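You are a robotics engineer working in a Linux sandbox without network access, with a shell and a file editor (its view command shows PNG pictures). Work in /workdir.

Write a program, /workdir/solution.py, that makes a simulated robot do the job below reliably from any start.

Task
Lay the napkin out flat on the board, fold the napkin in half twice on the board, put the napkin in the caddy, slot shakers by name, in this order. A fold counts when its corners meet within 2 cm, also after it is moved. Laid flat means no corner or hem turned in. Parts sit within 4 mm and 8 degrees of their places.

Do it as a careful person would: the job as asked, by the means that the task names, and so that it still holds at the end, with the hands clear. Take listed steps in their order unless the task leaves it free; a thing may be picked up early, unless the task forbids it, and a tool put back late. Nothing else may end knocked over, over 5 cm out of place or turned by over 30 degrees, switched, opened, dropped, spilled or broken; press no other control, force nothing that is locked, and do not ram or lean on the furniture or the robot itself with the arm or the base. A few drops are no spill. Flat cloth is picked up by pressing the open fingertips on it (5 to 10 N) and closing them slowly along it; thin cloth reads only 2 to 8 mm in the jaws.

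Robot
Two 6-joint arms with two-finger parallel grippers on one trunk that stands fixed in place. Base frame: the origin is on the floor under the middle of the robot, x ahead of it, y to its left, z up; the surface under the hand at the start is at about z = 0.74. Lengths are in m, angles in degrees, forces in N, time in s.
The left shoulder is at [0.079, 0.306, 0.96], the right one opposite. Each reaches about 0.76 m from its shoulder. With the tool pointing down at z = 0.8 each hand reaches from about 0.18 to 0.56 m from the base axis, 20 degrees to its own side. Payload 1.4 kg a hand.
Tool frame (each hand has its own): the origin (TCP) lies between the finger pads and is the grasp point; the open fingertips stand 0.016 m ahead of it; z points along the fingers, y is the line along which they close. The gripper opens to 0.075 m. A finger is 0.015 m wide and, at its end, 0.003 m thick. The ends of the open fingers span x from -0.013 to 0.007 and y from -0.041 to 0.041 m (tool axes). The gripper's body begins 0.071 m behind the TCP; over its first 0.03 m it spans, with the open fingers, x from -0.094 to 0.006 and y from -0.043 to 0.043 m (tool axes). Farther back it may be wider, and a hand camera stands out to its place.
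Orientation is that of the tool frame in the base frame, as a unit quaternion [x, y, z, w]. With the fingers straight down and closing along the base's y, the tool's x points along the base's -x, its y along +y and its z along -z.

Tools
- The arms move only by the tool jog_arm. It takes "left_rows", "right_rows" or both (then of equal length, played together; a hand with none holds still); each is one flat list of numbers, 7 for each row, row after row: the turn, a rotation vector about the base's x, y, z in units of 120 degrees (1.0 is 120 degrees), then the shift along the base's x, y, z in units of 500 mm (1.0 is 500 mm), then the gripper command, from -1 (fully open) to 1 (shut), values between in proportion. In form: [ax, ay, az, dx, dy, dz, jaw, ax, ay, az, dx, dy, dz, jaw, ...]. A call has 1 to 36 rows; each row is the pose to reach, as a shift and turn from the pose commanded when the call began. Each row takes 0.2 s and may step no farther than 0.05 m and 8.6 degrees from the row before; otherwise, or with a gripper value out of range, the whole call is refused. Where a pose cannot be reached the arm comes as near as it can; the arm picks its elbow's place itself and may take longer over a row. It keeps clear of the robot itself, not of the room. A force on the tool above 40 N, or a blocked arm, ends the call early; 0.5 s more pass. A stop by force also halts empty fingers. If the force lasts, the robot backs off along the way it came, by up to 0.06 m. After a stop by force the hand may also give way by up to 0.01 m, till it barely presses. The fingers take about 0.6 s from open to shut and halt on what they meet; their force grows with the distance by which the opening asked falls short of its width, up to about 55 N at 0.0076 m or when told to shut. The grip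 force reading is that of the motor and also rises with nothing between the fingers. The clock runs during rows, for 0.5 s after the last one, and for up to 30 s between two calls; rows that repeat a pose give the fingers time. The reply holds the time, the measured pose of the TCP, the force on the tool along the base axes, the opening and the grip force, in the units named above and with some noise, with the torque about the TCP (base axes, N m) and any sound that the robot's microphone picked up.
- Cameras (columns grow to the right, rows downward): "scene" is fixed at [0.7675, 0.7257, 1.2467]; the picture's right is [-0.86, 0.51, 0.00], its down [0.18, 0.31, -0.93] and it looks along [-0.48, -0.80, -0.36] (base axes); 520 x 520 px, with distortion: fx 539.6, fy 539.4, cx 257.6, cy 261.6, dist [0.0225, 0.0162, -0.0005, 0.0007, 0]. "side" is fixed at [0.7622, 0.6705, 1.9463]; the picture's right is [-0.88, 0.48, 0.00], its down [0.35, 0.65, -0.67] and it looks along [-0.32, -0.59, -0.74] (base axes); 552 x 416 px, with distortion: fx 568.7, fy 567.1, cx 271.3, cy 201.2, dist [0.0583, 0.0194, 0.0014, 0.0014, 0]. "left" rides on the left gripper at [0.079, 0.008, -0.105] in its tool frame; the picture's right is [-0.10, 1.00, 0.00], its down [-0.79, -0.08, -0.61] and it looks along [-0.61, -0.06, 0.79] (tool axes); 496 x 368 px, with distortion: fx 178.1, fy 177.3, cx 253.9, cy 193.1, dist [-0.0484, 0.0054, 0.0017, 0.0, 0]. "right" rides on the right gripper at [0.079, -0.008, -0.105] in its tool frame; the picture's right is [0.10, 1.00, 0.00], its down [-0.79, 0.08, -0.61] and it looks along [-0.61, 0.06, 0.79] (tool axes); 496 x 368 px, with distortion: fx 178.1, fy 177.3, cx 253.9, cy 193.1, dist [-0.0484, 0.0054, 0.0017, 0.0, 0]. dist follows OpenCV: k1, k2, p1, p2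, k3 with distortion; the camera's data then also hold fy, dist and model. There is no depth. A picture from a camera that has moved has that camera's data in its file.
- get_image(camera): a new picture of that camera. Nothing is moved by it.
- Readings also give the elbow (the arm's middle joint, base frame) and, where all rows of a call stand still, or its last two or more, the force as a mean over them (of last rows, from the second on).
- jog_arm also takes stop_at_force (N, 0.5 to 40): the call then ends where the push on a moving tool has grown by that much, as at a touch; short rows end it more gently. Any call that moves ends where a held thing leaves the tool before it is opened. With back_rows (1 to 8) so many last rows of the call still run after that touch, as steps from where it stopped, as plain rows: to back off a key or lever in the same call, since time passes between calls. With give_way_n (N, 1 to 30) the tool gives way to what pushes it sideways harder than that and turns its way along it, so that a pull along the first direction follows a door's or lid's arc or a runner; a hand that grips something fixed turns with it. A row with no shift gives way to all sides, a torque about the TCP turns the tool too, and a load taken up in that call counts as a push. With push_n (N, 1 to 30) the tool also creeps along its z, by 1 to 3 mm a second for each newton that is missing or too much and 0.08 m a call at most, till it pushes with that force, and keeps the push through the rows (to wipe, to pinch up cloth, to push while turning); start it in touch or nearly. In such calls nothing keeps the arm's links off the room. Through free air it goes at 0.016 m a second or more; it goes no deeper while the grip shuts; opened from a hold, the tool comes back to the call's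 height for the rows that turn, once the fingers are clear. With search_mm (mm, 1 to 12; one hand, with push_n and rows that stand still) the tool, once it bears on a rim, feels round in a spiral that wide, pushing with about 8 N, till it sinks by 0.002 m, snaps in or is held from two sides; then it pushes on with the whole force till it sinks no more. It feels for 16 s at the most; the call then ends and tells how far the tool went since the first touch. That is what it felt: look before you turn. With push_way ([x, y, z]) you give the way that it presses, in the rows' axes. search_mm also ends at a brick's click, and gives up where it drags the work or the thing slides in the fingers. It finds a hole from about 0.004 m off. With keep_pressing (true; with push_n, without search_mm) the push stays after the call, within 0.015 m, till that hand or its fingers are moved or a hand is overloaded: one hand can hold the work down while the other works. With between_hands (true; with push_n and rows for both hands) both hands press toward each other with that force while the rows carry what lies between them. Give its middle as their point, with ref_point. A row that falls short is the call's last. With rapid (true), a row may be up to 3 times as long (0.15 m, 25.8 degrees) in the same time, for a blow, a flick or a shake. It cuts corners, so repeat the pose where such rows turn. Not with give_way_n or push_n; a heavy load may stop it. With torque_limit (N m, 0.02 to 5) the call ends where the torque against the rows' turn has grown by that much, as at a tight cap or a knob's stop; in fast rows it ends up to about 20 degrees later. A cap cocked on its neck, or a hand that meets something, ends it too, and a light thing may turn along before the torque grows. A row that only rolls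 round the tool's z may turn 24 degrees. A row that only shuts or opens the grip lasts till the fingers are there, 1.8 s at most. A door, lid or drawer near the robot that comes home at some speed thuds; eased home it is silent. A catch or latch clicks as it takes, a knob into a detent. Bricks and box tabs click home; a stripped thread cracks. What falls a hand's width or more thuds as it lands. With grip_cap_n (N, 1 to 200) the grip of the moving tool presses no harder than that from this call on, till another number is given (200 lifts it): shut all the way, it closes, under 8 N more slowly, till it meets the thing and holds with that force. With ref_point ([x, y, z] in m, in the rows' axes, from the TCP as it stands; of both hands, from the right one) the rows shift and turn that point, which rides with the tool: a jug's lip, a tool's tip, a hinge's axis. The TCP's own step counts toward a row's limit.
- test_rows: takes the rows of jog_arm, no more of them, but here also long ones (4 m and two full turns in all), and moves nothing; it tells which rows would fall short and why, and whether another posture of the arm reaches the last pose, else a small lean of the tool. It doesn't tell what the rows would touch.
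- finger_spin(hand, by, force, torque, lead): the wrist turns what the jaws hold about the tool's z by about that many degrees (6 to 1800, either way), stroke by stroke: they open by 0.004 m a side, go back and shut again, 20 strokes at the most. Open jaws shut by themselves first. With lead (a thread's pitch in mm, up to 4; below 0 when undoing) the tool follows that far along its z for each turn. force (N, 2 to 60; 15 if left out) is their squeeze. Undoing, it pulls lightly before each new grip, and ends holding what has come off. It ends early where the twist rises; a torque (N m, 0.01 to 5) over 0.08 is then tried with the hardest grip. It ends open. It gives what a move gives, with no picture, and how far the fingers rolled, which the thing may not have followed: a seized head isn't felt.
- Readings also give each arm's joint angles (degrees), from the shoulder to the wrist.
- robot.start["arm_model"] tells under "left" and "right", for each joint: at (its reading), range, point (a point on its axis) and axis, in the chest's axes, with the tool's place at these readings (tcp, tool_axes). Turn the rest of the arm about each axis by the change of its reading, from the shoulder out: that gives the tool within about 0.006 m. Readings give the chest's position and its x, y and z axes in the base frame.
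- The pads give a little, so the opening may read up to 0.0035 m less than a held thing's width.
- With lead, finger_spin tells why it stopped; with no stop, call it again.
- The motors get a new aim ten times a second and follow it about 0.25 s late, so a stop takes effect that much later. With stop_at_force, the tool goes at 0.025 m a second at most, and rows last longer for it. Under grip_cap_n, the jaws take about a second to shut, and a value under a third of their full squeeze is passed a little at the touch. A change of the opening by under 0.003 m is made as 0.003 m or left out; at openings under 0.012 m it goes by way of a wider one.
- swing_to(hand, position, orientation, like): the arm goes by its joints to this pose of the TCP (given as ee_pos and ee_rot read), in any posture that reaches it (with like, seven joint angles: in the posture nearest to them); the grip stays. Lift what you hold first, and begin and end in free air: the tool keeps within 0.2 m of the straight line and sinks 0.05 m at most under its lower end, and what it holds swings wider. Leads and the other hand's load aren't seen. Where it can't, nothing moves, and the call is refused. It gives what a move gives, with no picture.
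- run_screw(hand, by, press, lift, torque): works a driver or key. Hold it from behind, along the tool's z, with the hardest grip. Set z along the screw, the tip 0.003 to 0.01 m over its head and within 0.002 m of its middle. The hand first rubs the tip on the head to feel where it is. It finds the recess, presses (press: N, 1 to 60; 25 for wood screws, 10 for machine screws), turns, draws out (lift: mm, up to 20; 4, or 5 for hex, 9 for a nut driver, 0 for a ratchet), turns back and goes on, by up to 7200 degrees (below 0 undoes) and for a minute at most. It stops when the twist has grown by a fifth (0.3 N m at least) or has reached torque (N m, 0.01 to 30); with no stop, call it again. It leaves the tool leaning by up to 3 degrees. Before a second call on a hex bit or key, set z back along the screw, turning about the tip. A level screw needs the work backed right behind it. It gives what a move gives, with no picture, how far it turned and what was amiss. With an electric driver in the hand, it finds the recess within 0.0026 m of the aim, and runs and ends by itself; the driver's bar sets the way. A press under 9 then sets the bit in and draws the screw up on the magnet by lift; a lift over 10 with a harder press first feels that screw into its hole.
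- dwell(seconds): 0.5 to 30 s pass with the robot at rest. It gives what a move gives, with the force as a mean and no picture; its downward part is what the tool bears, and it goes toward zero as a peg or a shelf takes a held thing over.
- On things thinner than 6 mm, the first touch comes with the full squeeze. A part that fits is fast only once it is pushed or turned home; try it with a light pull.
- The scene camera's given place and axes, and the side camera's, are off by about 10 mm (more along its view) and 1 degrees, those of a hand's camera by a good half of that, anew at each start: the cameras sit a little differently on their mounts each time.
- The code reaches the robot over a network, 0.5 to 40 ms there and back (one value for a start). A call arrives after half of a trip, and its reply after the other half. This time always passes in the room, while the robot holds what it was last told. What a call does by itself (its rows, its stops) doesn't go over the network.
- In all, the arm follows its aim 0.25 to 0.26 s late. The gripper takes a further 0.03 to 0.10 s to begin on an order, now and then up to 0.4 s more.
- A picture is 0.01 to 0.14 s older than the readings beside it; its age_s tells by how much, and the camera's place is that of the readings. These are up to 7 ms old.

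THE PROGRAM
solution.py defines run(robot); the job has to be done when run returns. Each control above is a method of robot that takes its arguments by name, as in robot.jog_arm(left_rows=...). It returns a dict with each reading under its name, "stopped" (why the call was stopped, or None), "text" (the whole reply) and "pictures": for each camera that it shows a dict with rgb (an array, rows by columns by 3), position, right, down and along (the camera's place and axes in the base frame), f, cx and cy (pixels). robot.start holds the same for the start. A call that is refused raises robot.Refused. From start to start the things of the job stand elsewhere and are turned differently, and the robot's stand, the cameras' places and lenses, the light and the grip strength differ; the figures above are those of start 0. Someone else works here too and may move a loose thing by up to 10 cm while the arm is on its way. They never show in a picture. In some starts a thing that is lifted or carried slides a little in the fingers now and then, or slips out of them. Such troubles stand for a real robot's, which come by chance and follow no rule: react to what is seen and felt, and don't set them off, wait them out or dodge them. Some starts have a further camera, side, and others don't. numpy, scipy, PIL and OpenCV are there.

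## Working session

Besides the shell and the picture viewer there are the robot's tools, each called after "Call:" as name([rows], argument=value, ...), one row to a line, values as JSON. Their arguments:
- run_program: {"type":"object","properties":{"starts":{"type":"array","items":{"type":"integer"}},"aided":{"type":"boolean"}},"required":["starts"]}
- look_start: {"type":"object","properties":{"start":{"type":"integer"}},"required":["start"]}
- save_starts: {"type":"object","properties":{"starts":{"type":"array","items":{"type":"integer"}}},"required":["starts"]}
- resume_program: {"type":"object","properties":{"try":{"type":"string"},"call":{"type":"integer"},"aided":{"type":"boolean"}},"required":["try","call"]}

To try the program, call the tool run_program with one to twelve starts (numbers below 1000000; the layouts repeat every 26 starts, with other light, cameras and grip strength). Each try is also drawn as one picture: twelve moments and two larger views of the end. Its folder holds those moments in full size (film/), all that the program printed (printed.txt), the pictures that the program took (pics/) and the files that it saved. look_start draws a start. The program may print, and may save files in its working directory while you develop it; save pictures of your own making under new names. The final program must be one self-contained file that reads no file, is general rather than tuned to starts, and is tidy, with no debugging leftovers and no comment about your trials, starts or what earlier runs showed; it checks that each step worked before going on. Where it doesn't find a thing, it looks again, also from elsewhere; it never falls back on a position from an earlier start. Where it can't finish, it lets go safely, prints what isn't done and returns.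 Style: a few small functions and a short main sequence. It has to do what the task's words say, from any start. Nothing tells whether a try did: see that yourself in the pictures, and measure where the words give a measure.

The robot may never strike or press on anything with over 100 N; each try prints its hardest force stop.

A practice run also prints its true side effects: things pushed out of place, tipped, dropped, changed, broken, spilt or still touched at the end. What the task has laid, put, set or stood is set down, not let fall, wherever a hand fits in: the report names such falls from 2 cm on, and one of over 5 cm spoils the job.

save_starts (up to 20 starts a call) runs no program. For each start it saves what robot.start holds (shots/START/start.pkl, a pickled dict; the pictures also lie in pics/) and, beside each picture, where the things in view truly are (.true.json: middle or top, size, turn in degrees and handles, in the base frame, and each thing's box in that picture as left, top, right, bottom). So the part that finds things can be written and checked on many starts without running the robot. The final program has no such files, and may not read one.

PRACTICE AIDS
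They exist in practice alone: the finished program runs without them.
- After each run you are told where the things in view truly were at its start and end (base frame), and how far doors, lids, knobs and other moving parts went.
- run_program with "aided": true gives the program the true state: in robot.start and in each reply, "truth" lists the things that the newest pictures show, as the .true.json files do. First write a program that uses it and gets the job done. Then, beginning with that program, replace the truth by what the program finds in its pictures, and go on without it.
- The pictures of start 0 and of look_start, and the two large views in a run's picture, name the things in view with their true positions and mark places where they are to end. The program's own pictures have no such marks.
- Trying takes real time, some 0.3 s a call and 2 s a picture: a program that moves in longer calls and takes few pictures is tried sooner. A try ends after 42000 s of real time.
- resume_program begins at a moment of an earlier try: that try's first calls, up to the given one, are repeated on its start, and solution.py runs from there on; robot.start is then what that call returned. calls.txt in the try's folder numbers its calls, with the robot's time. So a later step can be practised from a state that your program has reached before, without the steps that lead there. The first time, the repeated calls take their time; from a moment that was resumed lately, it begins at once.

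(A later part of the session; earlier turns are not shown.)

```bash
cd /workdir; cat parts/62_folds.py
```

```text
# ---------------------------------------------------------------- folding

HEM_X = 0.255                                      # a hem nearer to the robot than this is hard to pinch
# The way of the held hem, ahead and up from where it is to end: the cloth hangs free, then its lower half is laid down.
HANGING = np.array([-0.09, 0, 0.335])
LANDING = np.array([[-0.065, 0, 0.3], [0.005, 0, 0.255], [0.07, 0, 0.195], [0.145, 0, 0.125]])
TURNED_BACK = np.array([0.1, 0, 0.1])
LOWERING = np.array([[[0.07, 0, 0.082], [0.038, 0, 0.058]], [[0.015, 0, 0.03], [0, 0, 0.012]]])
# Where the fingertips end beside the hem's middle, by the side of the second fold, which shifts the layers of its end.
HEM_AIMS = {-1: {"left": [0.009, -0.002, 0], "right": [-0.003, -0.002, 0]},
            1: {"left": [0.002, 0.002, 0], "right": [0.006, 0.002, 0]}}
STRIP, SQUARE = (NAPKIN_SIDE / 2, NAPKIN_SIDE), (NAPKIN_SIDE / 2, NAPKIN_SIDE / 2)
TRAIL = 0.137                                      # a sliding cloth swings round a point this far behind the fingertips
SWUNG = -65                                        # where the closed corner is to point, for the way to the caddy
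FLIP_HEIGHT = 0.115
FLIP_SPAN = 0.138                                  # between the fingertips that hold an end of the doubled napkin
FLIP_AIM = (0.011, -0.012)                         # where the near fingertips come down, from the corner below them
FLIP_REACH = 0.66                                  # how far from its base a leaning hand can still hold a corner


def push_away(rig, napkin):
    """Slides the flat napkin till both hands have room at its near hem, clear of the shakers; returns it as it lies."""
    for _ in range(3):
        short = HEM_X - napkin.corners[1:3, 0].min()
        if short < 0.01:
            break
        step = np.array([short + 0.01, board_top(rig)[1, 3] + 0.142 - napkin.corners[1, 1], 0])
        start = onto_board(rig, napkin.side_middle(3) - 0.07 * AHEAD, short + 0.03)
        stroke(rig, start, start + step)
        napkin = see_napkin(rig)
    return napkin


def hem_frame(left, right):
    """The frame at the middle of a near hem, from its corners."""
    return pose((left + right) / 2, yawed(heading_of(left - right) - 90))


def grips_at(rig, frame, tips):
    """The hands as they are turned now, in the axes of this frame, with their fingertips at these points of it."""
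    turns = {hand: frame[:3, :3].T @ rig.tool(hand)[:3, :3] for hand in tips}
    return {hand: pose(tips[hand] - R @ TIP, R) for hand, R in turns.items()}


def paths_through(stations):
    """The hands' paths through stations, each a frame and the two hands' poses in it."""
    return {hand: [frame @ grips[hand] for frame, grips in stations] for hand in HANDS}


def move_hem(rig, stations, speed, taut=None):
    if rig.go(paths_through(stations), speed, taut) or not holds_cloth(rig, HANDS):
        raise Unfinished("the napkin was lost while it was being folded")


def lower_half(rig, hands):
    """That part of the held napkin which lies on the board."""
    below = napkin_on_board(rig, [rig.look(hand) for hand in hands])
    if below is None:
        raise Unfinished("the lower half of the napkin is not to be seen")
    return below


def lower_hem(rig):
    below = lower_half(rig, HANDS)
    return hem_frame(below.farthest(direction(135)), below.farthest(direction(-135)))


def drape(rig, grips):
    """Lets the held napkin hang and lays its lower half well on the board; returns the frame of that half's hem."""
    middle = board_top(rig)[:3, 3]
    wished = at_height([max(middle[0] - 0.129, 0.345), middle[1] + (0.012 if middle[1] < -0.15 else -0.008)], BOARD_Z)
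    place, way_up = wished.copy(), []
    for _ in range(3):
        move_hem(rig, [(pose(place + step), grips) for step in (*way_up, HANGING, *LANDING, TURNED_BACK)], 0.1, LEFT)
        hem = lower_hem(rig)
        astray = hem[1, 3] - wished[1]
        log("astray", round(astray * 1000))
        if abs(astray) < 0.025:
            break
        place[1], way_up = place[1] - astray, [np.array([0.08, 0, 0.17]), np.array([0.01, 0, 0.26])]
    return hem


def eased_grips(rig, grips, side):
    """The grips moved to their last places, and toward each other till the hem between them is no longer stretched."""
    wished = np.linalg.norm(apply(grips["left"], TIP) - apply(grips["right"], TIP))
    closer = max(wished - np.linalg.norm(rig.tip("left") - rig.tip("right")), 0); log("slack1", round(closer * 1000))
    grips["left"] = leaned(grips["left"], np.radians(PIN_LEAN[0]) * np.cross(direction(135), UP))
    return {hand: shifted(T, HEM_AIMS[side][hand] - side_of(hand) * closer / 2 * LEFT) for hand, T in grips.items()}


def first_fold(rig, napkin, side, depth, least_gap):
    """Lifts the flat napkin by its near corners and lays it down doubled; returns whether it stayed in the hands."""
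    left, right = napkin.corners[1:3]
    hem = hem_frame(left, right)
    # The weave gives differently at the two corners: the left is pushed in along its diagonal, the right pleated.
    pinches = {"left": hem_pinch(left, hem[:3, :3] @ direction(135), depth, 45, 0),
               "right": pleat(right, hem[:3, :3] @ direction(45), 45, 0.012, 0.045)}
    try:
        if not pick_up(rig, pinches) or min(map(rig.gap, HANDS)) < least_gap:
            return False
        grips = grips_at(rig, hem, {"left": [0.66 * depth, 0.161 - 0.7 * depth, 0], "right": [0.0045, -0.148, 0]})
        move_hem(rig, [(hem @ pose([0.04, 0, 0.17]), grips)], 0.1)
        hem = drape(rig, grips)
        grips = eased_grips(rig, grips, side)
        move_hem(rig, [(hem @ pose(step), grips) for step in LOWERING[0]], 0.06, LEFT)
        hem = lower_hem(rig)
        move_hem(rig, [(hem @ pose(step), grips) for step in LOWERING[1]], 0.06)
        rig.settle({hand: hem @ pose(LOWERING[1, 1]) @ T for hand, T in grips.items()}, 0.002, tries=1); probe("placed")
        smooth_down(rig, pinches)
    except Unfinished as trouble:
        log("TROUBLE", trouble); probe("lost")
        return False
    finally:
        let_go(rig, pinches)
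    return True


def fold_once(rig, side):
    """Lays the napkin flat and folds it in half, open toward the robot; returns it as it lies."""
    for attempt, depth in enumerate((0.027, 0.028, 0.029, 0.031, 0.027, 0.034)):
        if first_fold(rig, push_away(rig, lay_flat(rig)), side, depth, 0.00135 if attempt < 2 else 0):
            TAG[0] = "strip"
            strip = see_napkin(rig, STRIP); result(rig, "strip")
            if strip.misfit(*STRIP) < 2:
                return strip
    raise Unfinished("the napkin is not folded in half")


class Flip:
    """Turning one end of the doubled napkin over onto the other like a page; `side` is 1 to the left, -1 to the right."""

    def __init__(self, rig, strip, side):
        self.rig, self.side, self.pinches = rig, side, {}
        self.near, self.far = HANDS[::self.side]
        self.corners = strip.corners[[1, 0] if self.side < 0 else [2, 3]]
        self.yaw = hem_frame(strip.corners[:2].mean(0), strip.corners[2:].mean(0))[:3, :3]

    def step(self, ahead, along, up):
        return np.array([ahead, self.side * along, up])

    def near_grip(self, turned, lean, toward=25):
        """The near hand about its fingertips; it turns so that the held corner ends up pointing outward."""
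        upright = tool_pose(np.zeros(3), self.side * (90 * turned - 45))
        return leaned(upright, np.radians(lean) * np.cross(direction(-self.side * toward), UP))

    def move(self, steps, far_tip, speed, taut=None):
        """Takes the held end through steps of (frame, share of the near hand's turn, of the far one's)."""
        for lean in (32, 39, 46):
            stations = [(frame, {self.near: self.near_grip(near_turned, lean),
                                 self.far: tool_pose(far_tip, self.side * (45 - 75 * far_turned))})
                        for frame, near_turned, far_turned in steps]
            if self.rig.have_room(paths_through(stations), taut):
                break
            log("no room at", lean)
        move_hem(self.rig, stations, speed, taut)

    def take_open_corner(self, depth):
        """Pinches the open corner and lifts it a little; returns whether both layers came along."""
        rig, hand, outward = self.rig, self.near, self.yaw @ unit(self.step(-1, -1, 0))
        self.pinches[hand] = hem_pinch(self.corners[0], outward, depth, -45 * self.side, 0.002)
        if not pick_up(rig, self.pinches, 0.012):
            return False
        low, spot = rig.tool(hand), at_height(rig.tip(hand), BOARD_Z); probe("heldA")
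        raised = {hand: shifted(low, spot + 0.05 * UP - 0.03 * outward - rig.tip(hand))}
        rig.go(raised, 0.08); TAG[0] = "peek"
        rig.settle(raised, 0.01, tries=2)
        seen = napkin_on_board(rig, [rig.look(hand)])
        both = seen is not None and (seen.farthest(outward) - spot) @ outward < -0.006; both = peeked(rig, hand, seen, spot, outward, both)
        rig.go({hand: pose(spot + 0.012 * UP, self.yaw) @ self.near_grip(0, 32) if both else low}, 0.1)
        return both and holds_cloth(rig, [hand])

    def take_closed_corner(self):
        """Takes the other corner of that end; returns whether it is held."""
        rig, hand, outward = self.rig, self.far, self.yaw @ unit(self.step(1, -1, 0))
        for depth in (0.027, 0.031, 0.035):
            rig.travel({hand: shifted(hem_pinch(self.corners[1], outward, depth, 45 * self.side).pose(rig, hand), 0.07 * UP)})
            seen = napkin_on_board(rig, [rig.look(hand)])
            if seen and np.linalg.norm(seen.farthest(outward) - self.corners[1]) < 0.045:
                self.corners[1] = seen.farthest(outward)
            pinch = {hand: hem_pinch(self.corners[1], outward, depth, 45 * self.side, 0.002)}
            if pick_up(rig, pinch, 0.012):
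                self.pinches.update(pinch)
                return True
            let_go(rig, pinch)
        return False

    def pull(self, start):
        """How far the cloth has to be drawn back for the far hand to reach the end of the flip."""
        def fits(pull):
            fold = apply(start, pull + self.step(-0.055, 0.07, 0))
            return not pull.any() or fold[0] > 0.255 and all_on_board(self.rig, [fold], 0.005)

        def overreach(pull):
            end = apply(start, pull + self.step(FLIP_SPAN, 0.215, 0))
            return max(self.rig.distance(self.far, end) - FLIP_REACH, 0) + 0.1 * np.linalg.norm(pull)

        pulls = (self.step(-x, -y, 0) for x in np.arange(0, 0.061, 0.01) for y in np.arange(0, 0.121, 0.01))
        return min(filter(fits, pulls), key=overreach)

    def lift(self):
        """Lifts the held end, with the hem between the hands taut, till it has just tipped toward the other end."""
        start = pose(at_height(self.rig.tip(self.near), BOARD_Z), self.yaw)
        lead, pull = self.side * apply(np.linalg.inv(start), self.rig.tip(self.far))[1], self.pull(start); log("span", mm(apply(np.linalg.inv(start), self.rig.tip(self.far))), "pull", mm(pull))
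        steps = [(0.035 * UP, 0, 0), (0.075 * UP, 0.45, 0), (pull + FLIP_HEIGHT * UP, 1, 0), (pull + self.step(0, 0.06, FLIP_HEIGHT), 1, 0.3)]
        self.move([(start @ pose(step), *turned) for step, *turned in steps],
                  self.step(FLIP_SPAN, np.clip(lead - 0.012, -0.03, 0), 0.005), 0.1)

    def lower_end(self):
        """The frame at the open corner of the end that lies on the board."""
        below = lower_half(self.rig, [self.near])
        corner, closed = (below.farthest(self.yaw @ self.step(x, 1, 0)) for x in (-1, 1))
        hem = below.outline[np.abs(np.linalg.norm(below.outline - corner, axis=1) - 0.06) < 0.04]
        hem = hem[np.abs((hem - corner) @ unit(closed - corner)) < 0.02]
        yaws = [heading_of(closed - corner)] + ([heading_of(fit_line(hem)) + 90] if len(hem) > 30 else []); log("end yaws", np.round(wrap(np.array(yaws), 180)))
        return pose(corner, yawed(np.clip(np.mean(wrap(np.array(yaws), 180)), -20, 20)))

    def aim(self, end, short, height):
        """The frame of the near fingertips, this short of their place over the lower end and this high."""
        return end @ pose(self.step(FLIP_AIM[0], FLIP_AIM[1] - short, height))

    def seen_again(self, end):
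        """The frame of the lower end, moved to where its corner is now."""
        corner = lower_half(self.rig, [self.near]).farthest(end[:3, :3] @ self.step(-1, 1, 0)); log("lower", mm(end[:3, 3] - board_top(self.rig)[:3, 3]), mm(corner - end[:3, 3]))
        return pose(corner, end[:3, :3]) if np.linalg.norm(corner - end[:3, 3]) < 0.04 else end

    def lay_over(self):
        """Carries the held end over to the other one; returns the frame of that."""
        end, far_tip = self.lower_end(), FLIP_SPAN * AHEAD
        steps = ((0.1, FLIP_HEIGHT, 0.7), (0.07, 0.097, 1), (0.04, 0.065, 1))
        self.move([(self.aim(end, short, height), 1, turned) for short, height, turned in steps], far_tip, 0.1, end[:3, 0]); probe("mid")
        end = self.seen_again(end)
        self.move([(self.aim(end, *step), 1, 1) for step in ((0.015, 0.04), (0, 0.022))], far_tip, 0.07, end[:3, 0]); probe("low")
        return end

    def free_closed_corner(self):
        """The far hand brushes its corner out and leaves."""
        rig, hand = self.rig, self.far
        rig.grip({hand: 0.03}, rows=4)
        height = BOARD_Z + 0.015 * (1 + abs(rig.tool(hand)[2, 1]))
        rig.go({hand: shifted(rig.tool(hand), self.step(0.01, 0.02, height - rig.tip(hand)[2]))}, 0.08)
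        for ahead in (0, 0.03):
            if not rig.go({hand: [shifted(rig.tool(hand), self.step(*step)) for step in ((ahead, 0, 0.045), (ahead + 0.02, -0.13, 0.11))]}):
                break

    def set_open_corner(self, end):
        """The near hand lays its corner on the one below, opens leaning and draws back along its fingers."""
        rig, hand = self.rig, self.near; probe("freeE")
        if PIN_LEAN[1] is not None: return self.pin_open_corner(end)
        down = rig.eased(hand, self.aim(self.seen_again(end), 0, 0.018) @ self.near_grip(1, 45, 45))
        rig.go({hand: down}, 0.05)
        rig.settle({hand: down}, tries=2); probe("downA"); snap2("downA", hand)
        rig.grip({hand: 0.03}, rows=4); probe("opened")
        rig.go({hand: shifted(down, -0.05 * down[:3, 2])}, 0.08)

    def pin_open_corner(self, end):
        """The near hand pins its corner on the one below and smooths it out."""
        rig, hand, end = self.rig, self.near, self.seen_again(end)
        outward = end[:3, :3] @ unit(self.step(-1, 1, 0))
        pinch = hem_pinch(end[:3, 3], outward, 0.027, 45 * self.side, -0.039 * np.radians(PIN_LEAN[1]))
        T = pinch.pose(rig, hand); spot = apply(end, self.step(0.017, -0.015, 0.016))
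        down = rig.eased(hand, shifted(T, spot - apply(T, TIP)))
        rig.go({hand: down}, 0.05)
        rig.settle({hand: down}, tries=2); probe("downA"); snap2("downA", hand)
        smooth_down(rig, {hand: pinch})


def second_fold(rig, strip, side, depth):
    """Folds the doubled napkin over; returns whether it stayed in the hands."""
    flip = Flip(rig, strip, side)
    if not all_on_board(rig, flip.corners, 0.015):
        step = max((onto_board(rig, corner, 0.032) - corner for corner in flip.corners), key=np.linalg.norm)
        start = strip.middle + unit(step) * [0.045, 0.09, 0]
        stroke(rig, start, start + step); log("slid", mm(step))
        return False
    try:
        if not flip.take_open_corner(depth) or not flip.take_closed_corner():
            return False
        probe("heldE")
        flip.lift(); probe("top2"); snap2("top2", flip.near)
        end = flip.lay_over()
        flip.free_closed_corner()
        flip.set_open_corner(end)
    except Unfinished as trouble:
        log("TROUBLE", trouble); probe("lost")
        return False
    finally:
        let_go(rig, flip.pinches)
    return True


def fold_again(rig, strip, side):
    """Folds the doubled napkin in half once more; returns it as it lies."""
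    for depth in (0.03, 0.033, 0.03, 0.036, 0.033, 0.04):
        shape = SQUARE if second_fold(rig, strip, side, depth) else STRIP; TAG[0] = "square" if shape == SQUARE else "again"
        strip = see_napkin(rig, shape); result(rig, TAG[0])
        if strip.misfit(*SQUARE) < 1.5:
            return strip
        if strip.misfit(*STRIP) > 2:
            break
    raise Unfinished("the napkin is not folded twice")


# ---------------------------------------------------------------- putting the napkin away

def in_compartment(rig, points, margin):
    local = apply(np.linalg.inv(compartment(rig)), points)
    return (np.abs(local[..., :2]) < COMPARTMENT_SIZE / 2 - margin).all()


def swing_round(rig, napkin, closed):
    """Slides the folded napkin by its closed corner away from the caddy's rim and round; returns where that corner went."""
    start = napkin.farthest(direction(closed)) - 0.028 * direction(closed)
    pivot = start - TRAIL * direction(closed)
    end = pivot + TRAIL * direction(SWUNG)
    pivot = pivot + max((onto_board(rig, end, 0.06) - end)[1], 0) * (LEFT + 0.5 * AHEAD)
    arc = [onto_board(rig, pivot + TRAIL * direction(heading), 0.03) for heading in np.linspace(closed, SWUNG, 8)]
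    return stroke(rig, start, arc, turning=SWUNG - closed)


def draw_into_caddy(rig, napkin, closed):
    """Takes the folded napkin by its closed corner and draws it low over the rim into the caddy."""
    inside, outward = compartment(rig), direction(closed)
    corner = napkin.farthest(outward)
    hand = min(HANDS, key=lambda hand: max(rig.distance(hand, corner), rig.distance(hand, inside[:3, 3])))
    pinches = {hand: hem_pinch(corner, outward, 0.04, 0, 0.002)}
    try:
        if pick_up(rig, pinches, 0.022):
            probe("heldC")
            tip = rig.tip(hand)
            way = direction(heading_of(inside[:3, 3] - tip))
            end, R = inside[:3, 3] + 0.083 * way, yawed(wrap(heading_of(way) - closed)) @ rig.tool(hand)[:3, :3]
            path = [at_height(tip + share * (end - tip), z) for share, z in ((0.15, 0.795), (0.8, 0.795), (1, 0.762))]
            rig.go({hand: [pose(point - R @ TIP, R) for point in path]}, 0.07); probe("carried")
            rig.grip({hand: 0.026}, rows=4)
    finally:
        let_go(rig, pinches)


def put_in_caddy(rig, napkin, side):
    """Brings the folded napkin into the caddy with its closed corner ahead, which keeps its layers together."""
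    closed = napkin.yaw - 45 * side
    for _ in range(7):
        closed += wrap(napkin.yaw + 45 - closed, 90); log("closed", round(closed), "truly", closed_truly(rig))
        corner = napkin.farthest(direction(closed))
        spot, inside = corner - 0.028 * direction(closed), at_height(compartment(rig)[:3, 3], BOARD_Z)
        if in_compartment(rig, spot, 0.02) or in_compartment(rig, napkin.middle, 0.03):
            start = napkin.middle if in_compartment(rig, napkin.middle, 0.03) else spot
            stroke(rig, start, inside + 0.9 * (start - napkin.middle))
        elif closed > -28:
            end = swing_round(rig, napkin, closed); TAG[0] = "swivelled"
            napkin = see_napkin(rig); result(rig, "swivelled")
            closed = heading_of(end - napkin.middle)
            continue
        elif not all_on_board(rig, [corner], 0.016):
            stroke(rig, napkin.middle, napkin.middle + onto_board(rig, corner, 0.03) - corner)
            napkin = see_napkin(rig)
            continue
        else:
            draw_into_caddy(rig, napkin, closed)
        napkin = see_napkin_at_caddy(rig); result(rig, "caddy")
        if in_compartment(rig, napkin.outline, -0.012):
            return
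    raise Unfinished("the napkin is not in the caddy")
```

```bash
cd /workdir; cat parts/60_cloth.py
```

```text
# ---------------------------------------------------------------- handling the napkin

SOFT_CORNERS = np.array([0, 0.02, 0, 0.012])       # the weave lets two opposite corners tuck under more easily


def pressing(newtons):
    return {"push_n": newtons, "push_way": [0, 0, -1]}


class Pinch:
    """Two places for the open fingertips; `share` is how much of the way between them the first finger goes."""

    def __init__(self, first, second, facing, share=0.5):
        self.middle, self.across = (first + second) / 2, unit((second - first) * [1, 1, 0])
        self.bite, self.slope = np.linalg.norm(second - first), np.arcsin(unit(second - first)[2])
        self.heading = facing + wrap(heading_of(self.across) + 90 - facing, 180)
        self.drift = (share - 0.5) * self.across

    def pose(self, rig, hand):
        """The most upright pose for this pinch that the arm reaches and that keeps the fingers' broad roots above the shakers."""
        slide = 0.00025 * direction(self.heading)           # how far pressed fingers slide for each degree of tilt
        roots = self.middle + 0.09 * direction(self.heading)
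        least = 9 if roots[1] > board_top(rig)[1, 3] + BOARD_SIZE[1] / 2 else 0
        poses = [leaned(tool_pose(self.middle - more * slide, self.heading, more), self.slope * np.cross(self.across, UP))
                 for more in range(least, 48, 3)]
        return next((T for T in poses if rig.reaches(hand, T) and rig.reaches(hand, shifted(T, 0.04 * UP))),
                    rig.eased(hand, poses[0]))

    def rows(self, openings):
        """Rows in which the jaws go through these openings while the fingers keep to their shares."""
        return [(np.r_[self.drift * (openings[0] - opening), 0, 0, 0], opening) for opening in openings[1:]]


def hem_pinch(hem, outward, depth, facing, slope=0.004):
    """One finger holds the cloth down; the other, on the bare board, pushes all layers of the hem up to it."""
    return Pinch(hem - depth * outward + slope * UP, hem + 0.012 * outward, facing, share=0)


def pleat(corner, inward, facing, inset, bite):
    """Both fingers, on the bare board beside a corner, push its two hems together."""
    middle, across = corner + inset * inward, np.cross(inward, UP)
    return Pinch(middle - bite / 2 * across, middle + bite / 2 * across, facing)


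def level(rig, hands, rows=10):
    """Presses the open fingertips down and rocks each hand toward its finger that bears nothing yet."""
    rig.grip({hand: rig.openings[hand] for hand in hands}, rows=rows, **pressing(9))
    axes = {hand: rig.read_pose(hand)[:3, 0] for hand in hands}
    gains, before = np.ones(len(axes)), 0
    for _ in range(7):
        torques = np.array([axis @ rig.reading[hand + "_torque"] for hand, axis in axes.items()])
        rocked(rig, axes)
        if np.abs(torques).max() < 0.05:
            break
        gains, before = np.where(torques * before < 0, 0.6, 1) * gains, torques
        rocks = gains * np.clip(0.11 * torques, -0.022, 0.022)
        rig.jog({hand: [(np.r_[0, 0, 0, rock * axes[hand]], rig.openings[hand])] * 2 for hand, rock in zip(axes, rocks)}, **pressing(9))


def pick_up(rig, pinches, height=0.024):
    """Presses the fingertips on the cloth and closes them; returns whether every hand holds some."""
    board = board_top(rig)
    poses = {hand: pinch.pose(rig, hand) for hand, pinch in pinches.items()}
    rig.openings.update({hand: pinch.bite for hand, pinch in pinches.items()})
    if rig.travel({hand: shifted(T, 0.05 * UP) for hand, T in poses.items()}):
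        return False
    views = [rig.look(hand) for hand in pinches]
    above = {hand: shifted(board_top(rig) @ np.linalg.inv(board) @ T, 0.013 * UP) for hand, T in poses.items()}
    if rig.go(above, 0.1):
        return False
    rig.settle(above)
    level(rig, pinches)
    steps = np.r_[np.linspace(1, 0, int(max(pinch.bite for pinch in pinches.values()) / 0.0042) + 1), 0, 0, 0]
    if rig.jog({hand: pinch.rows(pinch.bite * steps) for hand, pinch in pinches.items()}, **pressing(7)):
        rig.grip(dict.fromkeys(pinches, 0.0), rows=3)
    rig.jog({hand: [(np.r_[0.01 * k * UP, 0, 0, 0], 0.0) for k in (1, 2)] for hand in pinches})
    rig.rise(pinches, BOARD_Z + height, 0.05)
    rig.busy |= set(pinches)
    return holds_cloth(rig, pinches)


def holds_cloth(rig, hands):
    return all(0.0006 < rig.gap(hand) < 0.0075 for hand in hands)


def smooth_down(rig, pinches):
    """Presses the held cloth on what lies below and opens the jaws the way they closed, which smooths it out."""
    rig.grip(dict.fromkeys(pinches, 0.0), rows=8, **pressing(4)); probe("pinned")
    rig.jog({hand: pinch.rows(np.r_[0, np.linspace(0.013, pinch.bite, 8), pinch.bite]) for hand, pinch in pinches.items()}, **pressing(4)); probe("smoothed")


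def let_go(rig, pinches, height=CLEAR_Z):
    """Brings what the hands still hold down to the board, opens the jaws the way they closed and lifts them away."""
    high = [hand for hand in pinches if holds_cloth(rig, [hand]) and rig.tip(hand)[2] > BOARD_Z + 0.045]
    if high:
        rig.go({hand: shifted(rig.tool(hand), onto_board(rig, rig.tip(hand), 0.03) + 0.012 * UP - rig.tip(hand)) for hand in high}, 0.1)
    shut = {hand: pinch for hand, pinch in pinches.items() if rig.openings[hand] == 0}
    if shut:
        rig.jog({hand: pinch.rows(np.r_[0, np.linspace(0.013, pinch.bite, 5), pinch.bite]) for hand, pinch in shut.items()})
    rig.rise(pinches, height, 0.1)
    rig.busy -= set(pinches)


def onto_board(rig, point, margin):
    """The nearest point of the board's top that keeps this margin to its edges."""
    board, play = board_top(rig), BOARD_SIZE[:2] / 2 - margin
    return apply(board, [*np.clip(apply(np.linalg.inv(board), at_height(point, BOARD_Z))[:2], -play, play), 0])


def all_on_board(rig, points, margin):
    return all(np.linalg.norm(onto_board(rig, point, margin) - point) < 1e-4 for point in points)


def place_on_board(rig, size, wished):
    """The frame of the place nearest to `wished` where a cloth of this size lies well on the board."""
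    return pose(onto_board(rig, wished, np.divide(size, 2) + 0.016), board_top(rig)[:3, :3])


def stroke(rig, start, *legs, turning=0):
    """Presses the shut fingertips on the cloth and slides it along legs of one or more points; returns where they ended."""
    points = np.vstack([start, *legs])
    hand = min(HANDS, key=lambda hand: max(rig.distance(hand, point) for point in points))
    far = max(points, key=lambda point: rig.distance(hand, point))
    heading = 0 if rig.distance(hand, far) < 0.58 else rig.bearing(hand, far) - 90 * side_of(hand)
    if turning:
        heading = rig.bearing(hand, points.mean(0)) - turning / 2
    above = {hand: shifted(rig.eased(hand, tool_pose(far + 0.015 * UP, heading)), start - far)}
    rig.openings[hand] = 0.0
    if not rig.travel(above):
        rig.settle(above, 0.002)
        rig.grip({hand: 0.0}, rows=8, **pressing(5))
        for leg in map(np.atleast_2d, legs):
            rolls = np.radians(np.linspace(0, -turning, len(leg) + 1)[1:])
            path = [shifted(rig.tool(hand), (point - rig.tip(hand)) * [1, 1, 0]) @ pose(0, turn(roll * UP)) for point, roll in zip(leg, rolls)]
            if rig.go({hand: path}, 0.06, **pressing(3)) or \
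                    rig.go({hand: shifted(rig.tool(hand), (leg[-1] - rig.tip(hand)) * [0.7, 0.7, 0])}, 0.06, **pressing(3)):
                break
    end = rig.tip(hand)
    rig.rise([hand], BOARD_Z + 0.03, 0.08)
    return end


def lies_flat(rig, napkin, play):
    return napkin.is_flat(play) and all_on_board(rig, napkin.corners, 0.006)


def draw_corners_out(rig, napkin):
    """Draws each corner that needs it to its place on the board, the farthest first; returns the napkin as it then lies."""
    waiting = np.ones(4)
    for _ in range(4):
        place = place_on_board(rig, NAPKIN_SIDE + 0.01, (0.42, board_top(rig)[1, 3] - 0.005))
        local = apply(np.linalg.inv(place), napkin.corners) * CORNER_SIGNS
        missing = waiting * np.linalg.norm(np.maximum(NAPKIN_SIDE / 2 - local[:, :2], 0), axis=1)
        k = missing.argmax()
        if missing[k] < (0.03 if lies_flat(rig, napkin, 0.016) else 0.009):
            break
        start = onto_board(rig, napkin.corners[k] + 0.016 * napkin.inward(k), 0.008)
        stroke(rig, start, apply(place, CORNER_SIGNS[k] * (NAPKIN_SIDE / 2 - 0.01)))
        napkin, waiting[k] = see_napkin(rig), 0
    return napkin


def unroll_corner(rig, napkin, k, tries):
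    """Slides a corner out over the board's edge, if there is room, and inward, so that what is tucked under there rolls out."""
    hems = [napkin.corners[(k + step) % 4] - napkin.corners[k] for step in (1, -1)]
    hems = [board_top(rig)[:3, :3] @ direction(90 * round(heading_of(hem) / 90)) for hem in hems]
    which = np.argmax(napkin.shortfalls()[[k, k - 1]] + 0.012 * np.array([1 - tries % 2, tries % 2]))
    inward, start = hems[which], napkin.corners[k] + 0.052 * hems[which] + 0.035 * hems[1 - which]
    edge = onto_board(rig, start - 0.3 * inward, 0.009); log("unroll", k, which, mm(napkin.shortfalls()), mm(edge))
    if inward[1] < 0.5 and edge[0] > 0.2 and rig.distance(rig.nearer(edge), edge) < 0.57:
        stroke(rig, start, edge, edge + 0.1 * inward)
    else:
        stroke(rig, start, start + 0.09 * inward)


def lay_flat(rig):
    """Spreads the napkin by its corners till it lies flat; returns it as it lies."""
    napkin, unrolled = see_napkin(rig), np.zeros(4)
    for attempt in range(10):
        napkin = draw_corners_out(rig, napkin)
        if lies_flat(rig, napkin, 0.022):
            return napkin
        if napkin.area > 0.8 or attempt > 1:
            k = np.argmax(napkin.flaws() + SOFT_CORNERS - 0.015 * (unrolled // 2))
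            unroll_corner(rig, napkin, k, unrolled[k])
            napkin, unrolled[k] = see_napkin(rig), unrolled[k] + 1
    raise Unfinished("the napkin does not lie flat")
```

```bash
cd /workdir; cat parts/40_rig.py parts/50_napkin_sight.py parts/90_main.py
```

```text
# ---------------------------------------------------------------- moving and looking

MOST_ROWS = 36


def twist_between(A, B):
    return np.r_[B[:3, 3] - A[:3, 3], rotvec_of(B[:3, :3] @ A[:3, :3].T)]


def rows_of(steps):
    """Each hand's steps of (shift and turn, opening) in the units of the robot's rows."""
    return {hand + "_rows": [float(value) for twist, opening in hand_steps for value in
                             (*np.degrees(twist[3:]) / 120, *twist[:3] / 0.5, 1 - 2 * min(opening / FULL_OPENING, 1))]
            for hand, hand_steps in steps.items()}


def other(hand):
    return HANDS[hand == "left"]


def side_of(hand):
    return 1 if hand == "left" else -1


class Rig:
    """The robot, commanded and read in true poses."""

    def __init__(self, robot):
        self.robot, self.reading = robot, robot.start
        self.world = World(robot.start)
        self.openings = {hand: robot.start[hand + "_finger_gap"] for hand in HANDS}
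        self.loads = {}                             # points round what a hand holds, in its tool axes
        self.aims = {}                              # the pose, as read, that each hand was last sent to
        self.busy = set()                           # hands that hold cloth
        self.handled = None                         # the name of the shaker that was gripped last
        self.whites = {name: white_of(View(picture)) for name, picture in robot.start["pictures"].items()}

    def joints(self, hand):
        return np.radians(self.reading[hand + "_joint angles"])[Arm.JOINTS]

    def read_pose(self, hand):
        return pose(self.reading[hand + "_ee_pos"], Rotation.from_quat(self.reading[hand + "_ee_rot"]).as_matrix())

    def tool(self, hand):
        return self.world.correction(hand, self.joints(hand)) @ self.read_pose(hand)

    def tip(self, hand):
        return apply(self.tool(hand), TIP)

    def gap(self, hand):
        return self.reading[hand + "_finger_gap"]

    def bearing(self, hand, point):
        return heading_of(np.subtract(point[:2], self.world.arms[hand].base[:2]))

    def distance(self, hand, point):
        return np.linalg.norm(np.subtract(point[:2], self.world.arms[hand].base[:2]))

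    def as_read(self, hand, target):
        """The reading that belongs to a true pose."""
        return np.linalg.inv(self.world.correction(hand, self.world.arms[hand].solve(target)[0])) @ target

    def reaches(self, hand, target):
        return self.world.arms[hand].solve(self.as_read(hand, target), 0.06)[1] < 0.001

    def eased(self, hand, target):
        """The pose, leaned about the fingertips by as little as brings it within reach and clear of the arm's base."""
        tip = apply(target, TIP)
        outward = direction(self.bearing(hand, tip))
        axis, crowding = np.cross(outward, UP), min((0.21 - self.distance(hand, tip)) / 0.05, 1)
        if crowding > 0 and tip[2] < 0.92:
            return leaned(target, -axis * max(np.radians(24) * crowding + np.arcsin(target[:3, 2] @ outward), 0))
        poses = (leaned(target, axis * lean) for lean in np.radians(np.arange(0, 85, 3)))
        return next((T for T in poses if self.reaches(hand, T)), target)

    def allows(self, hand, target):
        """Whether the hand can take this pose without leaning."""
        return self.reaches(hand, target) and np.allclose(self.eased(hand, target), target)

    def jog(self, steps, **options):
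        """Plays rows of (shift and turn, opening) for each hand; returns why they ended early, if they did."""
        self.openings.update({hand: hand_steps[-1][1] for hand, hand_steps in steps.items()})
        self.reading = self.robot.jog_arm(**rows_of(steps), **options)
        return self.reading["stopped"]

    def outset(self, hand, taut):
        """The pose from which a move is reckoned: it makes up for what the last one fell short by, but not along taut cloth."""
        T = self.read_pose(hand)
        return T if taut is None else shifted(T, taut * (taut @ (self.aims[hand] - T)[:3, 3]))

    def route(self, paths, speed, taut):
        """Each hand's poses, as read, at the outset and after each row of the way through its path."""
        paths = {hand: [self.outset(hand, taut)] +
                 [self.as_read(hand, self.eased(hand, T)) for T in np.reshape(path, (-1, 4, 4))] for hand, path in paths.items()}
        poses = {hand: path[:1] for hand, path in paths.items()}
        for k in range(1, len(next(iter(paths.values())))):
            legs = {hand: path[k - 1:k + 1] for hand, path in paths.items()}
            count = max(max(np.linalg.norm(twist_between(A, B)[:3]) / (0.2 * speed),
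                            np.linalg.norm(twist_between(A, B)[3:]) / 0.135) for A, B in legs.values())
            for hand, (A, B) in legs.items():
                poses[hand] += [nudged(A, share * twist_between(A, B)) for share in np.linspace(0, 1, int(count) + 2)[1:]]
        return poses

    def steps_along(self, route):
        return {hand: [(twist_between(poses[0], T), self.openings[hand]) for T in poses[1:]] for hand, poses in route.items()}

    def go(self, paths, speed=0.2, taut=None, **options):
        """Moves the hands together through their poses; returns why the move was stopped, if it was."""
        route = self.route(paths, speed, taut)
        for first in range(0, len(next(iter(route.values()))) - 1, MOST_ROWS):
            part = {hand: poses[first:first + MOST_ROWS + 1] for hand, poses in route.items()}
            self.aims.update({hand: poses[-1] for hand, poses in part.items()})
            if self.jog(self.steps_along(part), **options):
                return self.reading["stopped"]
            if "out of reach" in self.reading["text"] and any(
                    np.linalg.norm((self.read_pose(hand) - poses[-1])[:3, 3]) > 0.02 for hand, poses in part.items()):
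                return "out of reach"
        return None

    def have_room(self, paths, taut=None):
        """Whether the arms can follow these paths without meeting the robot or each other."""
        route = self.route(paths, 0.2, taut)
        kept = np.unique(np.linspace(0, len(next(iter(route.values()))) - 1, MOST_ROWS + 1).round().astype(int))
        route = {hand: [poses[k] for k in kept] for hand, poses in route.items()}
        return "would meet" not in self.robot.test_rows(**rows_of(self.steps_along(route)))["text"]

    def settle(self, targets, tolerance=0.0015, tries=3):
        """Takes out what the joints' friction leaves of a move."""
        for _ in range(tries):
            off = {hand: T for hand, T in targets.items() if np.linalg.norm((self.tool(hand) - T)[:3, 3]) > tolerance}
            if not off or self.go(off):
                break

    def grip(self, openings, rows=1, wait=0, **options):
        """Changes the openings evenly over so many rows, with the hands at rest."""
        steps = {hand: [(np.zeros(6), value) for value in
                        np.r_[[self.openings[hand]] * wait, np.linspace(self.openings[hand], opening, rows + 1)[1:]]]
                 for hand, opening in openings.items()}
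        return self.jog(steps, **options)

    def rise(self, hands, height, speed=0.15):
        """Lifts the fingertips of these hands straight up to this height; returns why that was stopped, if it was."""
        for slack in (0.005, 0.011, 0.011):
            low = {hand: height - self.tip(hand)[2] for hand in hands if self.tip(hand)[2] < height - slack}
            stopped = low and self.go({hand: shifted(self.tool(hand), step * UP) for hand, step in low.items()}, speed)
            if stopped or not low:
                break
        return stopped

    def rest_pose(self, hand):
        heading = 45 * side_of(hand)
        return tool_pose(at_height(self.world.arms[hand].base + 0.3 * direction(heading), 0.97), heading)

    def ways(self, targets, height=CLEAR_Z):
        """Paths to these poses above all that stands on the table; a free hand without one makes way."""
        paths = {}
        for hand in HANDS:
            if hand not in self.busy:
                T = targets.get(hand, self.rest_pose(hand))
                above = self.eased(hand, shifted(T, max(height - apply(T, TIP)[2], 0) * UP))
                paths[hand] = [self.halfway(hand, above), above, T]
        return paths

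    def travel(self, targets, height=CLEAR_Z):
        self.rise([hand for hand in HANDS if hand not in self.busy], height)
        return self.go(self.ways(targets, height))

    def halfway(self, hand, target):
        """The pose halfway to the target, with the wrist turned the way that its joints allow."""
        arm = self.world.arms[hand]
        R = arm.chain((self.joints(hand) + arm.solve(target)[0]) / 2)[0][:3, :3]
        return pose((self.tip(hand) + apply(target, TIP)) / 2 - R @ TIP, R)

    def nearer(self, point):
        return min(HANDS, key=lambda hand: self.distance(hand, point))

    def view_of(self, name, picture):
        view = View(picture)
        view.rgb /= self.whites[name]
        return view

    def picture(self, hand, margin):
        """A picture from a hand's camera, posed as far as the arm's errors are known."""
        view = self.view_of(hand, self.robot.get_image(camera=hand)["pictures"][hand])
        view.given_pose, view.tool_in_camera = view.pose, np.linalg.inv(view.pose) @ self.read_pose(hand)
        view.pose = view.pose @ self.world.mount(hand)
        view.hide_gripper(self.read_pose(hand), self.gap(hand), margin)
        if hand in self.loads:
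            view.hide(apply(self.read_pose(hand), self.loads[hand]), 8)
        view.pose = self.world.correction(hand, self.joints(hand)) @ view.pose
        return view

    def look(self, hand, rough=False):
        """A picture from a hand's camera, with its true pose."""
        view = self.picture(hand, 10 if rough else 3)
        view.edge_counts = self.world.register(hand, view, self.joints(hand), rough)
        view.tool = view.pose @ np.linalg.inv(self.world.mount(hand)) @ view.tool_in_camera
        return view

    def viewing_pose(self, hand, point, height, heading):
        """A pose from which the hand's camera sees the point well clear of the fingers."""
        for tilt in range(0, 50, 5):
            for z in (height, height - 0.03):
                T = tool_pose(at_height(point, z), heading, tilt, held=np.zeros(3))
                ray, camera = T[:3, :3] @ unit([-0.25, 0, 0.97]), apply(T, CAMERA_PLACE)
                T = shifted(T, point - camera - ray * (point[2] - camera[2]) / ray[2])
                T = shifted(T, max(PLATFORM_EDGE[0] + 0.02 - apply(T, CAMERA_PLACE)[0], 0) * AHEAD)
                if self.reaches(hand, T):
                    return T
        return T

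    def look_at(self, hand, point, height, heading, rough=False):
        self.travel({hand: self.viewing_pose(hand, point, height, heading)})
        return self.look(hand, rough)


def board_top(rig):
    return shifted(rig.world.frame("board"), BOARD_SIZE[2] * UP)


def compartment(rig):
    return rig.world.frame("caddy") @ pose(COMPARTMENT_MIDDLE)


def place_roughly(rig, views):
    """Finds the board under the napkin and the caddy beside it; returns whether both were found."""
    napkin = find_checks(views)
    board = None if napkin is None else find_rectangle(views, is_board, BOARD_SIZE, napkin, 0.15)
    caddy = None if board is None else find_rectangle(views, is_caddy, CADDY_SIZE, board, 0.55)
    if caddy is not None:
        rig.world.reset("board", board)
        rig.world.reset("caddy", caddy)
    return caddy is not None


def survey(rig):
    """Finds board and caddy, and calibrates both arms on them."""
    views = [rig.view_of(name, picture) for name, picture in rig.robot.start["pictures"].items()]
    for aim in ((0.42, 0.2), (0.42, -0.2), (0.42, 0.45), (0.42, -0.5), None):
        if place_roughly(rig, views):
            break
        if aim is None:
            raise Unfinished("board and caddy are not to be seen")
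        hand = rig.nearer(aim)
        rig.travel({hand: rig.viewing_pose(hand, at_height(aim, BOARD_Z), 1.0, 0)})
        views.append(rig.picture(hand, 10))
    first = rig.nearer(board_top(rig)[:3, 3])
    for hand in (first, other(first)):
        middle = board_top(rig)[:3, 3]
        bearing = rig.bearing(hand, middle)
        rig.travel({hand: rig.viewing_pose(hand, middle, 1.0, 0.7 * bearing)})
        if hand == first:
            place_roughly(rig, [rig.picture(hand, 10)] + views[:1])
        seen = [rig.look(hand, rough=True), rig.look_at(hand, middle, 0.93, bearing / 2 - 35, rough=True)]
        rig.world.register_fingers(hand, seen[0], np.max([view.rgb.max(2) for view in seen], axis=0))
        rig.look_at(hand, middle, 0.95, bearing / 2 + 35)


# ---------------------------------------------------------------- seeing the napkin

def disc(radius):
    return cv2.getStructuringElement(cv2.MORPH_ELLIPSE, (2 * radius + 1,) * 2)


def reshape_mask(mask, operation, radius):
    return cv2.morphologyEx(mask.astype(np.uint8), operation, disc(radius)) > 0


def fit_line(points):
    """The direction of the line through these points and a point on it, as four numbers."""
    return cv2.fitLine(points[:, :2].astype(np.float32), cv2.DIST_L2, 0, 0.01, 0.01).ravel()


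def cloth_on_board(rgb, on_board):
    """The share of cloth at each cell of a picture, by how much of the wood's yellow is missing."""
    red, yellow = tones(rgb)[1:]
    checks = reshape_mask(is_check(rgb) | on_board & (red > 0.2 + 1.5 * np.abs(yellow)), cv2.MORPH_OPEN, 2)
    near = reshape_mask(checks, cv2.MORPH_DILATE, 28)
    yellow = (rgb[..., 1] - rgb[..., 2]) / (rgb[..., 0] + 4)
    if not checks.any() or not (on_board & ~near).any():
        return np.zeros(checks.shape)
    wood, cloth = np.median(yellow[on_board & ~near]), np.median(yellow[checks])
    share = np.clip((wood - yellow) / (wood - cloth), 0, 1)
    return np.where(on_board, share * near, reshape_mask(checks, cv2.MORPH_CLOSE, 14))


class Napkin:
    """The outline of the napkin, in steps of a millimetre, and its four corners, anticlockwise from the far left."""

    def __init__(self, mask, grid, z):
        contours = cv2.findContours(mask.astype(np.uint8), cv2.RETR_EXTERNAL, cv2.CHAIN_APPROX_NONE)[0]
        contour = max(contours, key=cv2.contourArea)
        self.area = cv2.contourArea(contour) * grid.step ** 2 / NAPKIN_SIDE ** 2
        points = ndimage.gaussian_filter1d(grid.place(contour[:, 0, ::-1]), 2, axis=0, mode="wrap")
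        run = np.r_[0, np.cumsum(np.linalg.norm(np.diff(points, axis=0), axis=1))]
        marks = np.arange(0, run[-1], 0.001)
        self.outline = np.c_[np.interp(marks, run, points[:, 0]), np.interp(marks, run, points[:, 1]), np.full(len(marks), z)]
        self.middle = at_height(grid.place(np.argwhere(mask).mean(0)), z)
        self.yaw = wrap(-cv2.minAreaRect(contour)[2], 90)
        self.axis = heading_of(np.linalg.eigh(np.cov(np.argwhere(mask).T))[1][:, 1])
        self.marks = [np.argmax(self.outline @ direction(self.yaw + angle)) for angle in (45, 135, -135, -45)]
        self.corners = self.outline[self.marks]

    def farthest(self, way):
        return self.outline[np.argmax(self.outline @ way)]

    def stretch(self, start, stop):
        return self.outline[np.arange(start, stop) % len(self.outline)]

    def inward(self, k):
        """The way from a corner into the cloth."""
        return unit(self.stretch(self.marks[k] - 50, self.marks[k] + 50).mean(0) - self.corners[k])

    def side_middle(self, k):
        middle = (self.corners[k] + self.corners[(k + 1) % 4]) / 2
        return self.outline[np.linalg.norm(self.outline - middle, axis=1).argmin()]

    def sides(self):
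        """The lengths of the left, near, right and far side."""
        return np.linalg.norm(np.roll(self.corners, -1, 0) - self.corners, axis=1)

    def bluntness(self, k):
        """By how much a corner falls short of the point where its two hems would meet."""
        lines = [fit_line(self.stretch(self.marks[k] + a, self.marks[k] + b)) for a, b in ((-70, -25), (25, 70))]
        steps = np.linalg.lstsq(np.c_[lines[0][:2], -lines[1][:2]], lines[1][2:] - lines[0][2:], rcond=None)[0]
        return (self.corners[k, :2] - lines[0][2:] - steps[0] * lines[0][:2]) @ self.inward(k)[:2]

    def shortfalls(self):
        return np.maximum(NAPKIN_SIDE - self.sides(), 0)

    def flaws(self):
        """How much cloth seems to be missing at each corner."""
        return self.shortfalls() + np.roll(self.shortfalls(), 1) + [2 * abs(self.bluntness(k)) for k in range(4)]

    def misfit(self, length, width):
        """How unlike a rectangle of this length along x and this width the outline is; under 1 is a good likeness."""
        return max(np.abs(self.sides() - np.tile([length, width], 2)).max() / 0.04,
                   abs(self.area - length * width / NAPKIN_SIDE ** 2) / 0.06)

    def is_flat(self, play):
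        """Whether no corner or hem is turned in; waves may shorten a side by `play`."""
        return self.area > 0.93 and self.shortfalls().max() < play and max(map(self.bluntness, range(4))) < 0.01


def napkin_on_board(rig, views):
    board = board_top(rig)
    grid = Grid(board[:3, 3], BOARD_SIZE + 0.2, 0.001)
    on_board = (np.abs((grid.xy - board[:2, 3]) @ board[:2, :2]) < BOARD_SIZE[:2] / 2 - 0.005).all(-1)
    total, weights = np.zeros(grid.shape), np.full(grid.shape, 1e-9)
    for view in views:
        rgb, seen = grid.picture(view, BOARD_Z + 0.002)
        weight = seen / (((grid.xy - view.place[:2]) ** 2).sum(-1) + (view.place[2] - BOARD_Z) ** 2) ** 2
        total += weight * cloth_on_board(rgb * seen[..., None], on_board & seen)
        weights += weight
    mask = reshape_mask(total / weights > 0.55, cv2.MORPH_OPEN, 3)
    return Napkin(mask, grid, BOARD_Z) if mask.sum() > 8000 else None


def see_napkin(rig, shape=None):
    """Looks at the near and the far half of the board, with the other hand too if that shows no napkin of this shape."""
    rig.world.loosen()
    board, seen = board_top(rig), []
    hand = rig.nearer(board[:3, 3])
    for hand in (hand, other(hand)):
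        rig.openings[hand] = 0.0
        napkin = napkin_on_board(rig, [rig.look_at(hand, apply(board, x * AHEAD), 0.96, 0) for x in (-0.085, 0.09)])
        if napkin and (shape is None or napkin.misfit(*shape) < 1):
            return napkin
        seen += [napkin] if napkin else []
    if not seen:
        raise Unfinished("the napkin is not to be seen on the board")
    return min(seen, key=lambda napkin: napkin.misfit(*shape))


def see_napkin_at_caddy(rig):
    """Finds the folded napkin by its red squares, in the caddy or on the way there."""
    rig.world.loosen()
    middle = compartment(rig)[:3, 3]
    grid, checks = Grid(middle + 0.2 * LEFT, (0.5, 0.8), 0.001), False
    hand = rig.nearer(middle)
    rig.openings[hand] = 0.0
    for y in (0, 0.25):
        rgb, seen = grid.picture(rig.look_at(hand, middle + y * LEFT, 0.97, 0), BOARD_Z)
        local = apply(np.linalg.inv(compartment(rig)), np.dstack([grid.xy, np.zeros(grid.shape)]))
        labels = (local[..., 0] > COMPARTMENT_SIZE[0] / 2 - 0.005) & (np.abs(local[..., 1]) < CADDY_SIZE[1] / 2)
        checks = checks | reshape_mask(is_check(rgb) & seen & ~labels, cv2.MORPH_OPEN, 3)
        mask = reshape_mask(checks, cv2.MORPH_CLOSE, 16)
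        if mask.sum() > 14000:
            return Napkin(mask, grid, BOARD_Z)
    raise Unfinished("the folded napkin is not to be seen")


# ---------------------------------------------------------------- the job

def clear_hands(rig):
    """Opens the hands and takes them away from everything."""
    rig.grip(dict.fromkeys(HANDS, 0.045), rows=3)
    rig.busy.clear()
    rig.travel({})


def run(robot):
    rig = Rig(robot)
    steps = ["lay the napkin flat and fold it", "fold it again", "put it in the caddy", "slot the shakers"]
    try:
        survey(rig)
        side = 1 if board_top(rig)[1, 3] > 0.055 else -1
        strip = fold_once(rig, side)
        steps.pop(0)
        napkin = fold_again(rig, strip, side)
        steps.pop(0)
        put_in_caddy(rig, napkin, side)
        steps.pop(0)
        slot_shakers(rig)
    except (Unfinished, robot.Refused) as trouble:
        print(f"Stopped because {trouble}. Not done: {'; '.join(steps)}.")
    clear_hands(rig)
```

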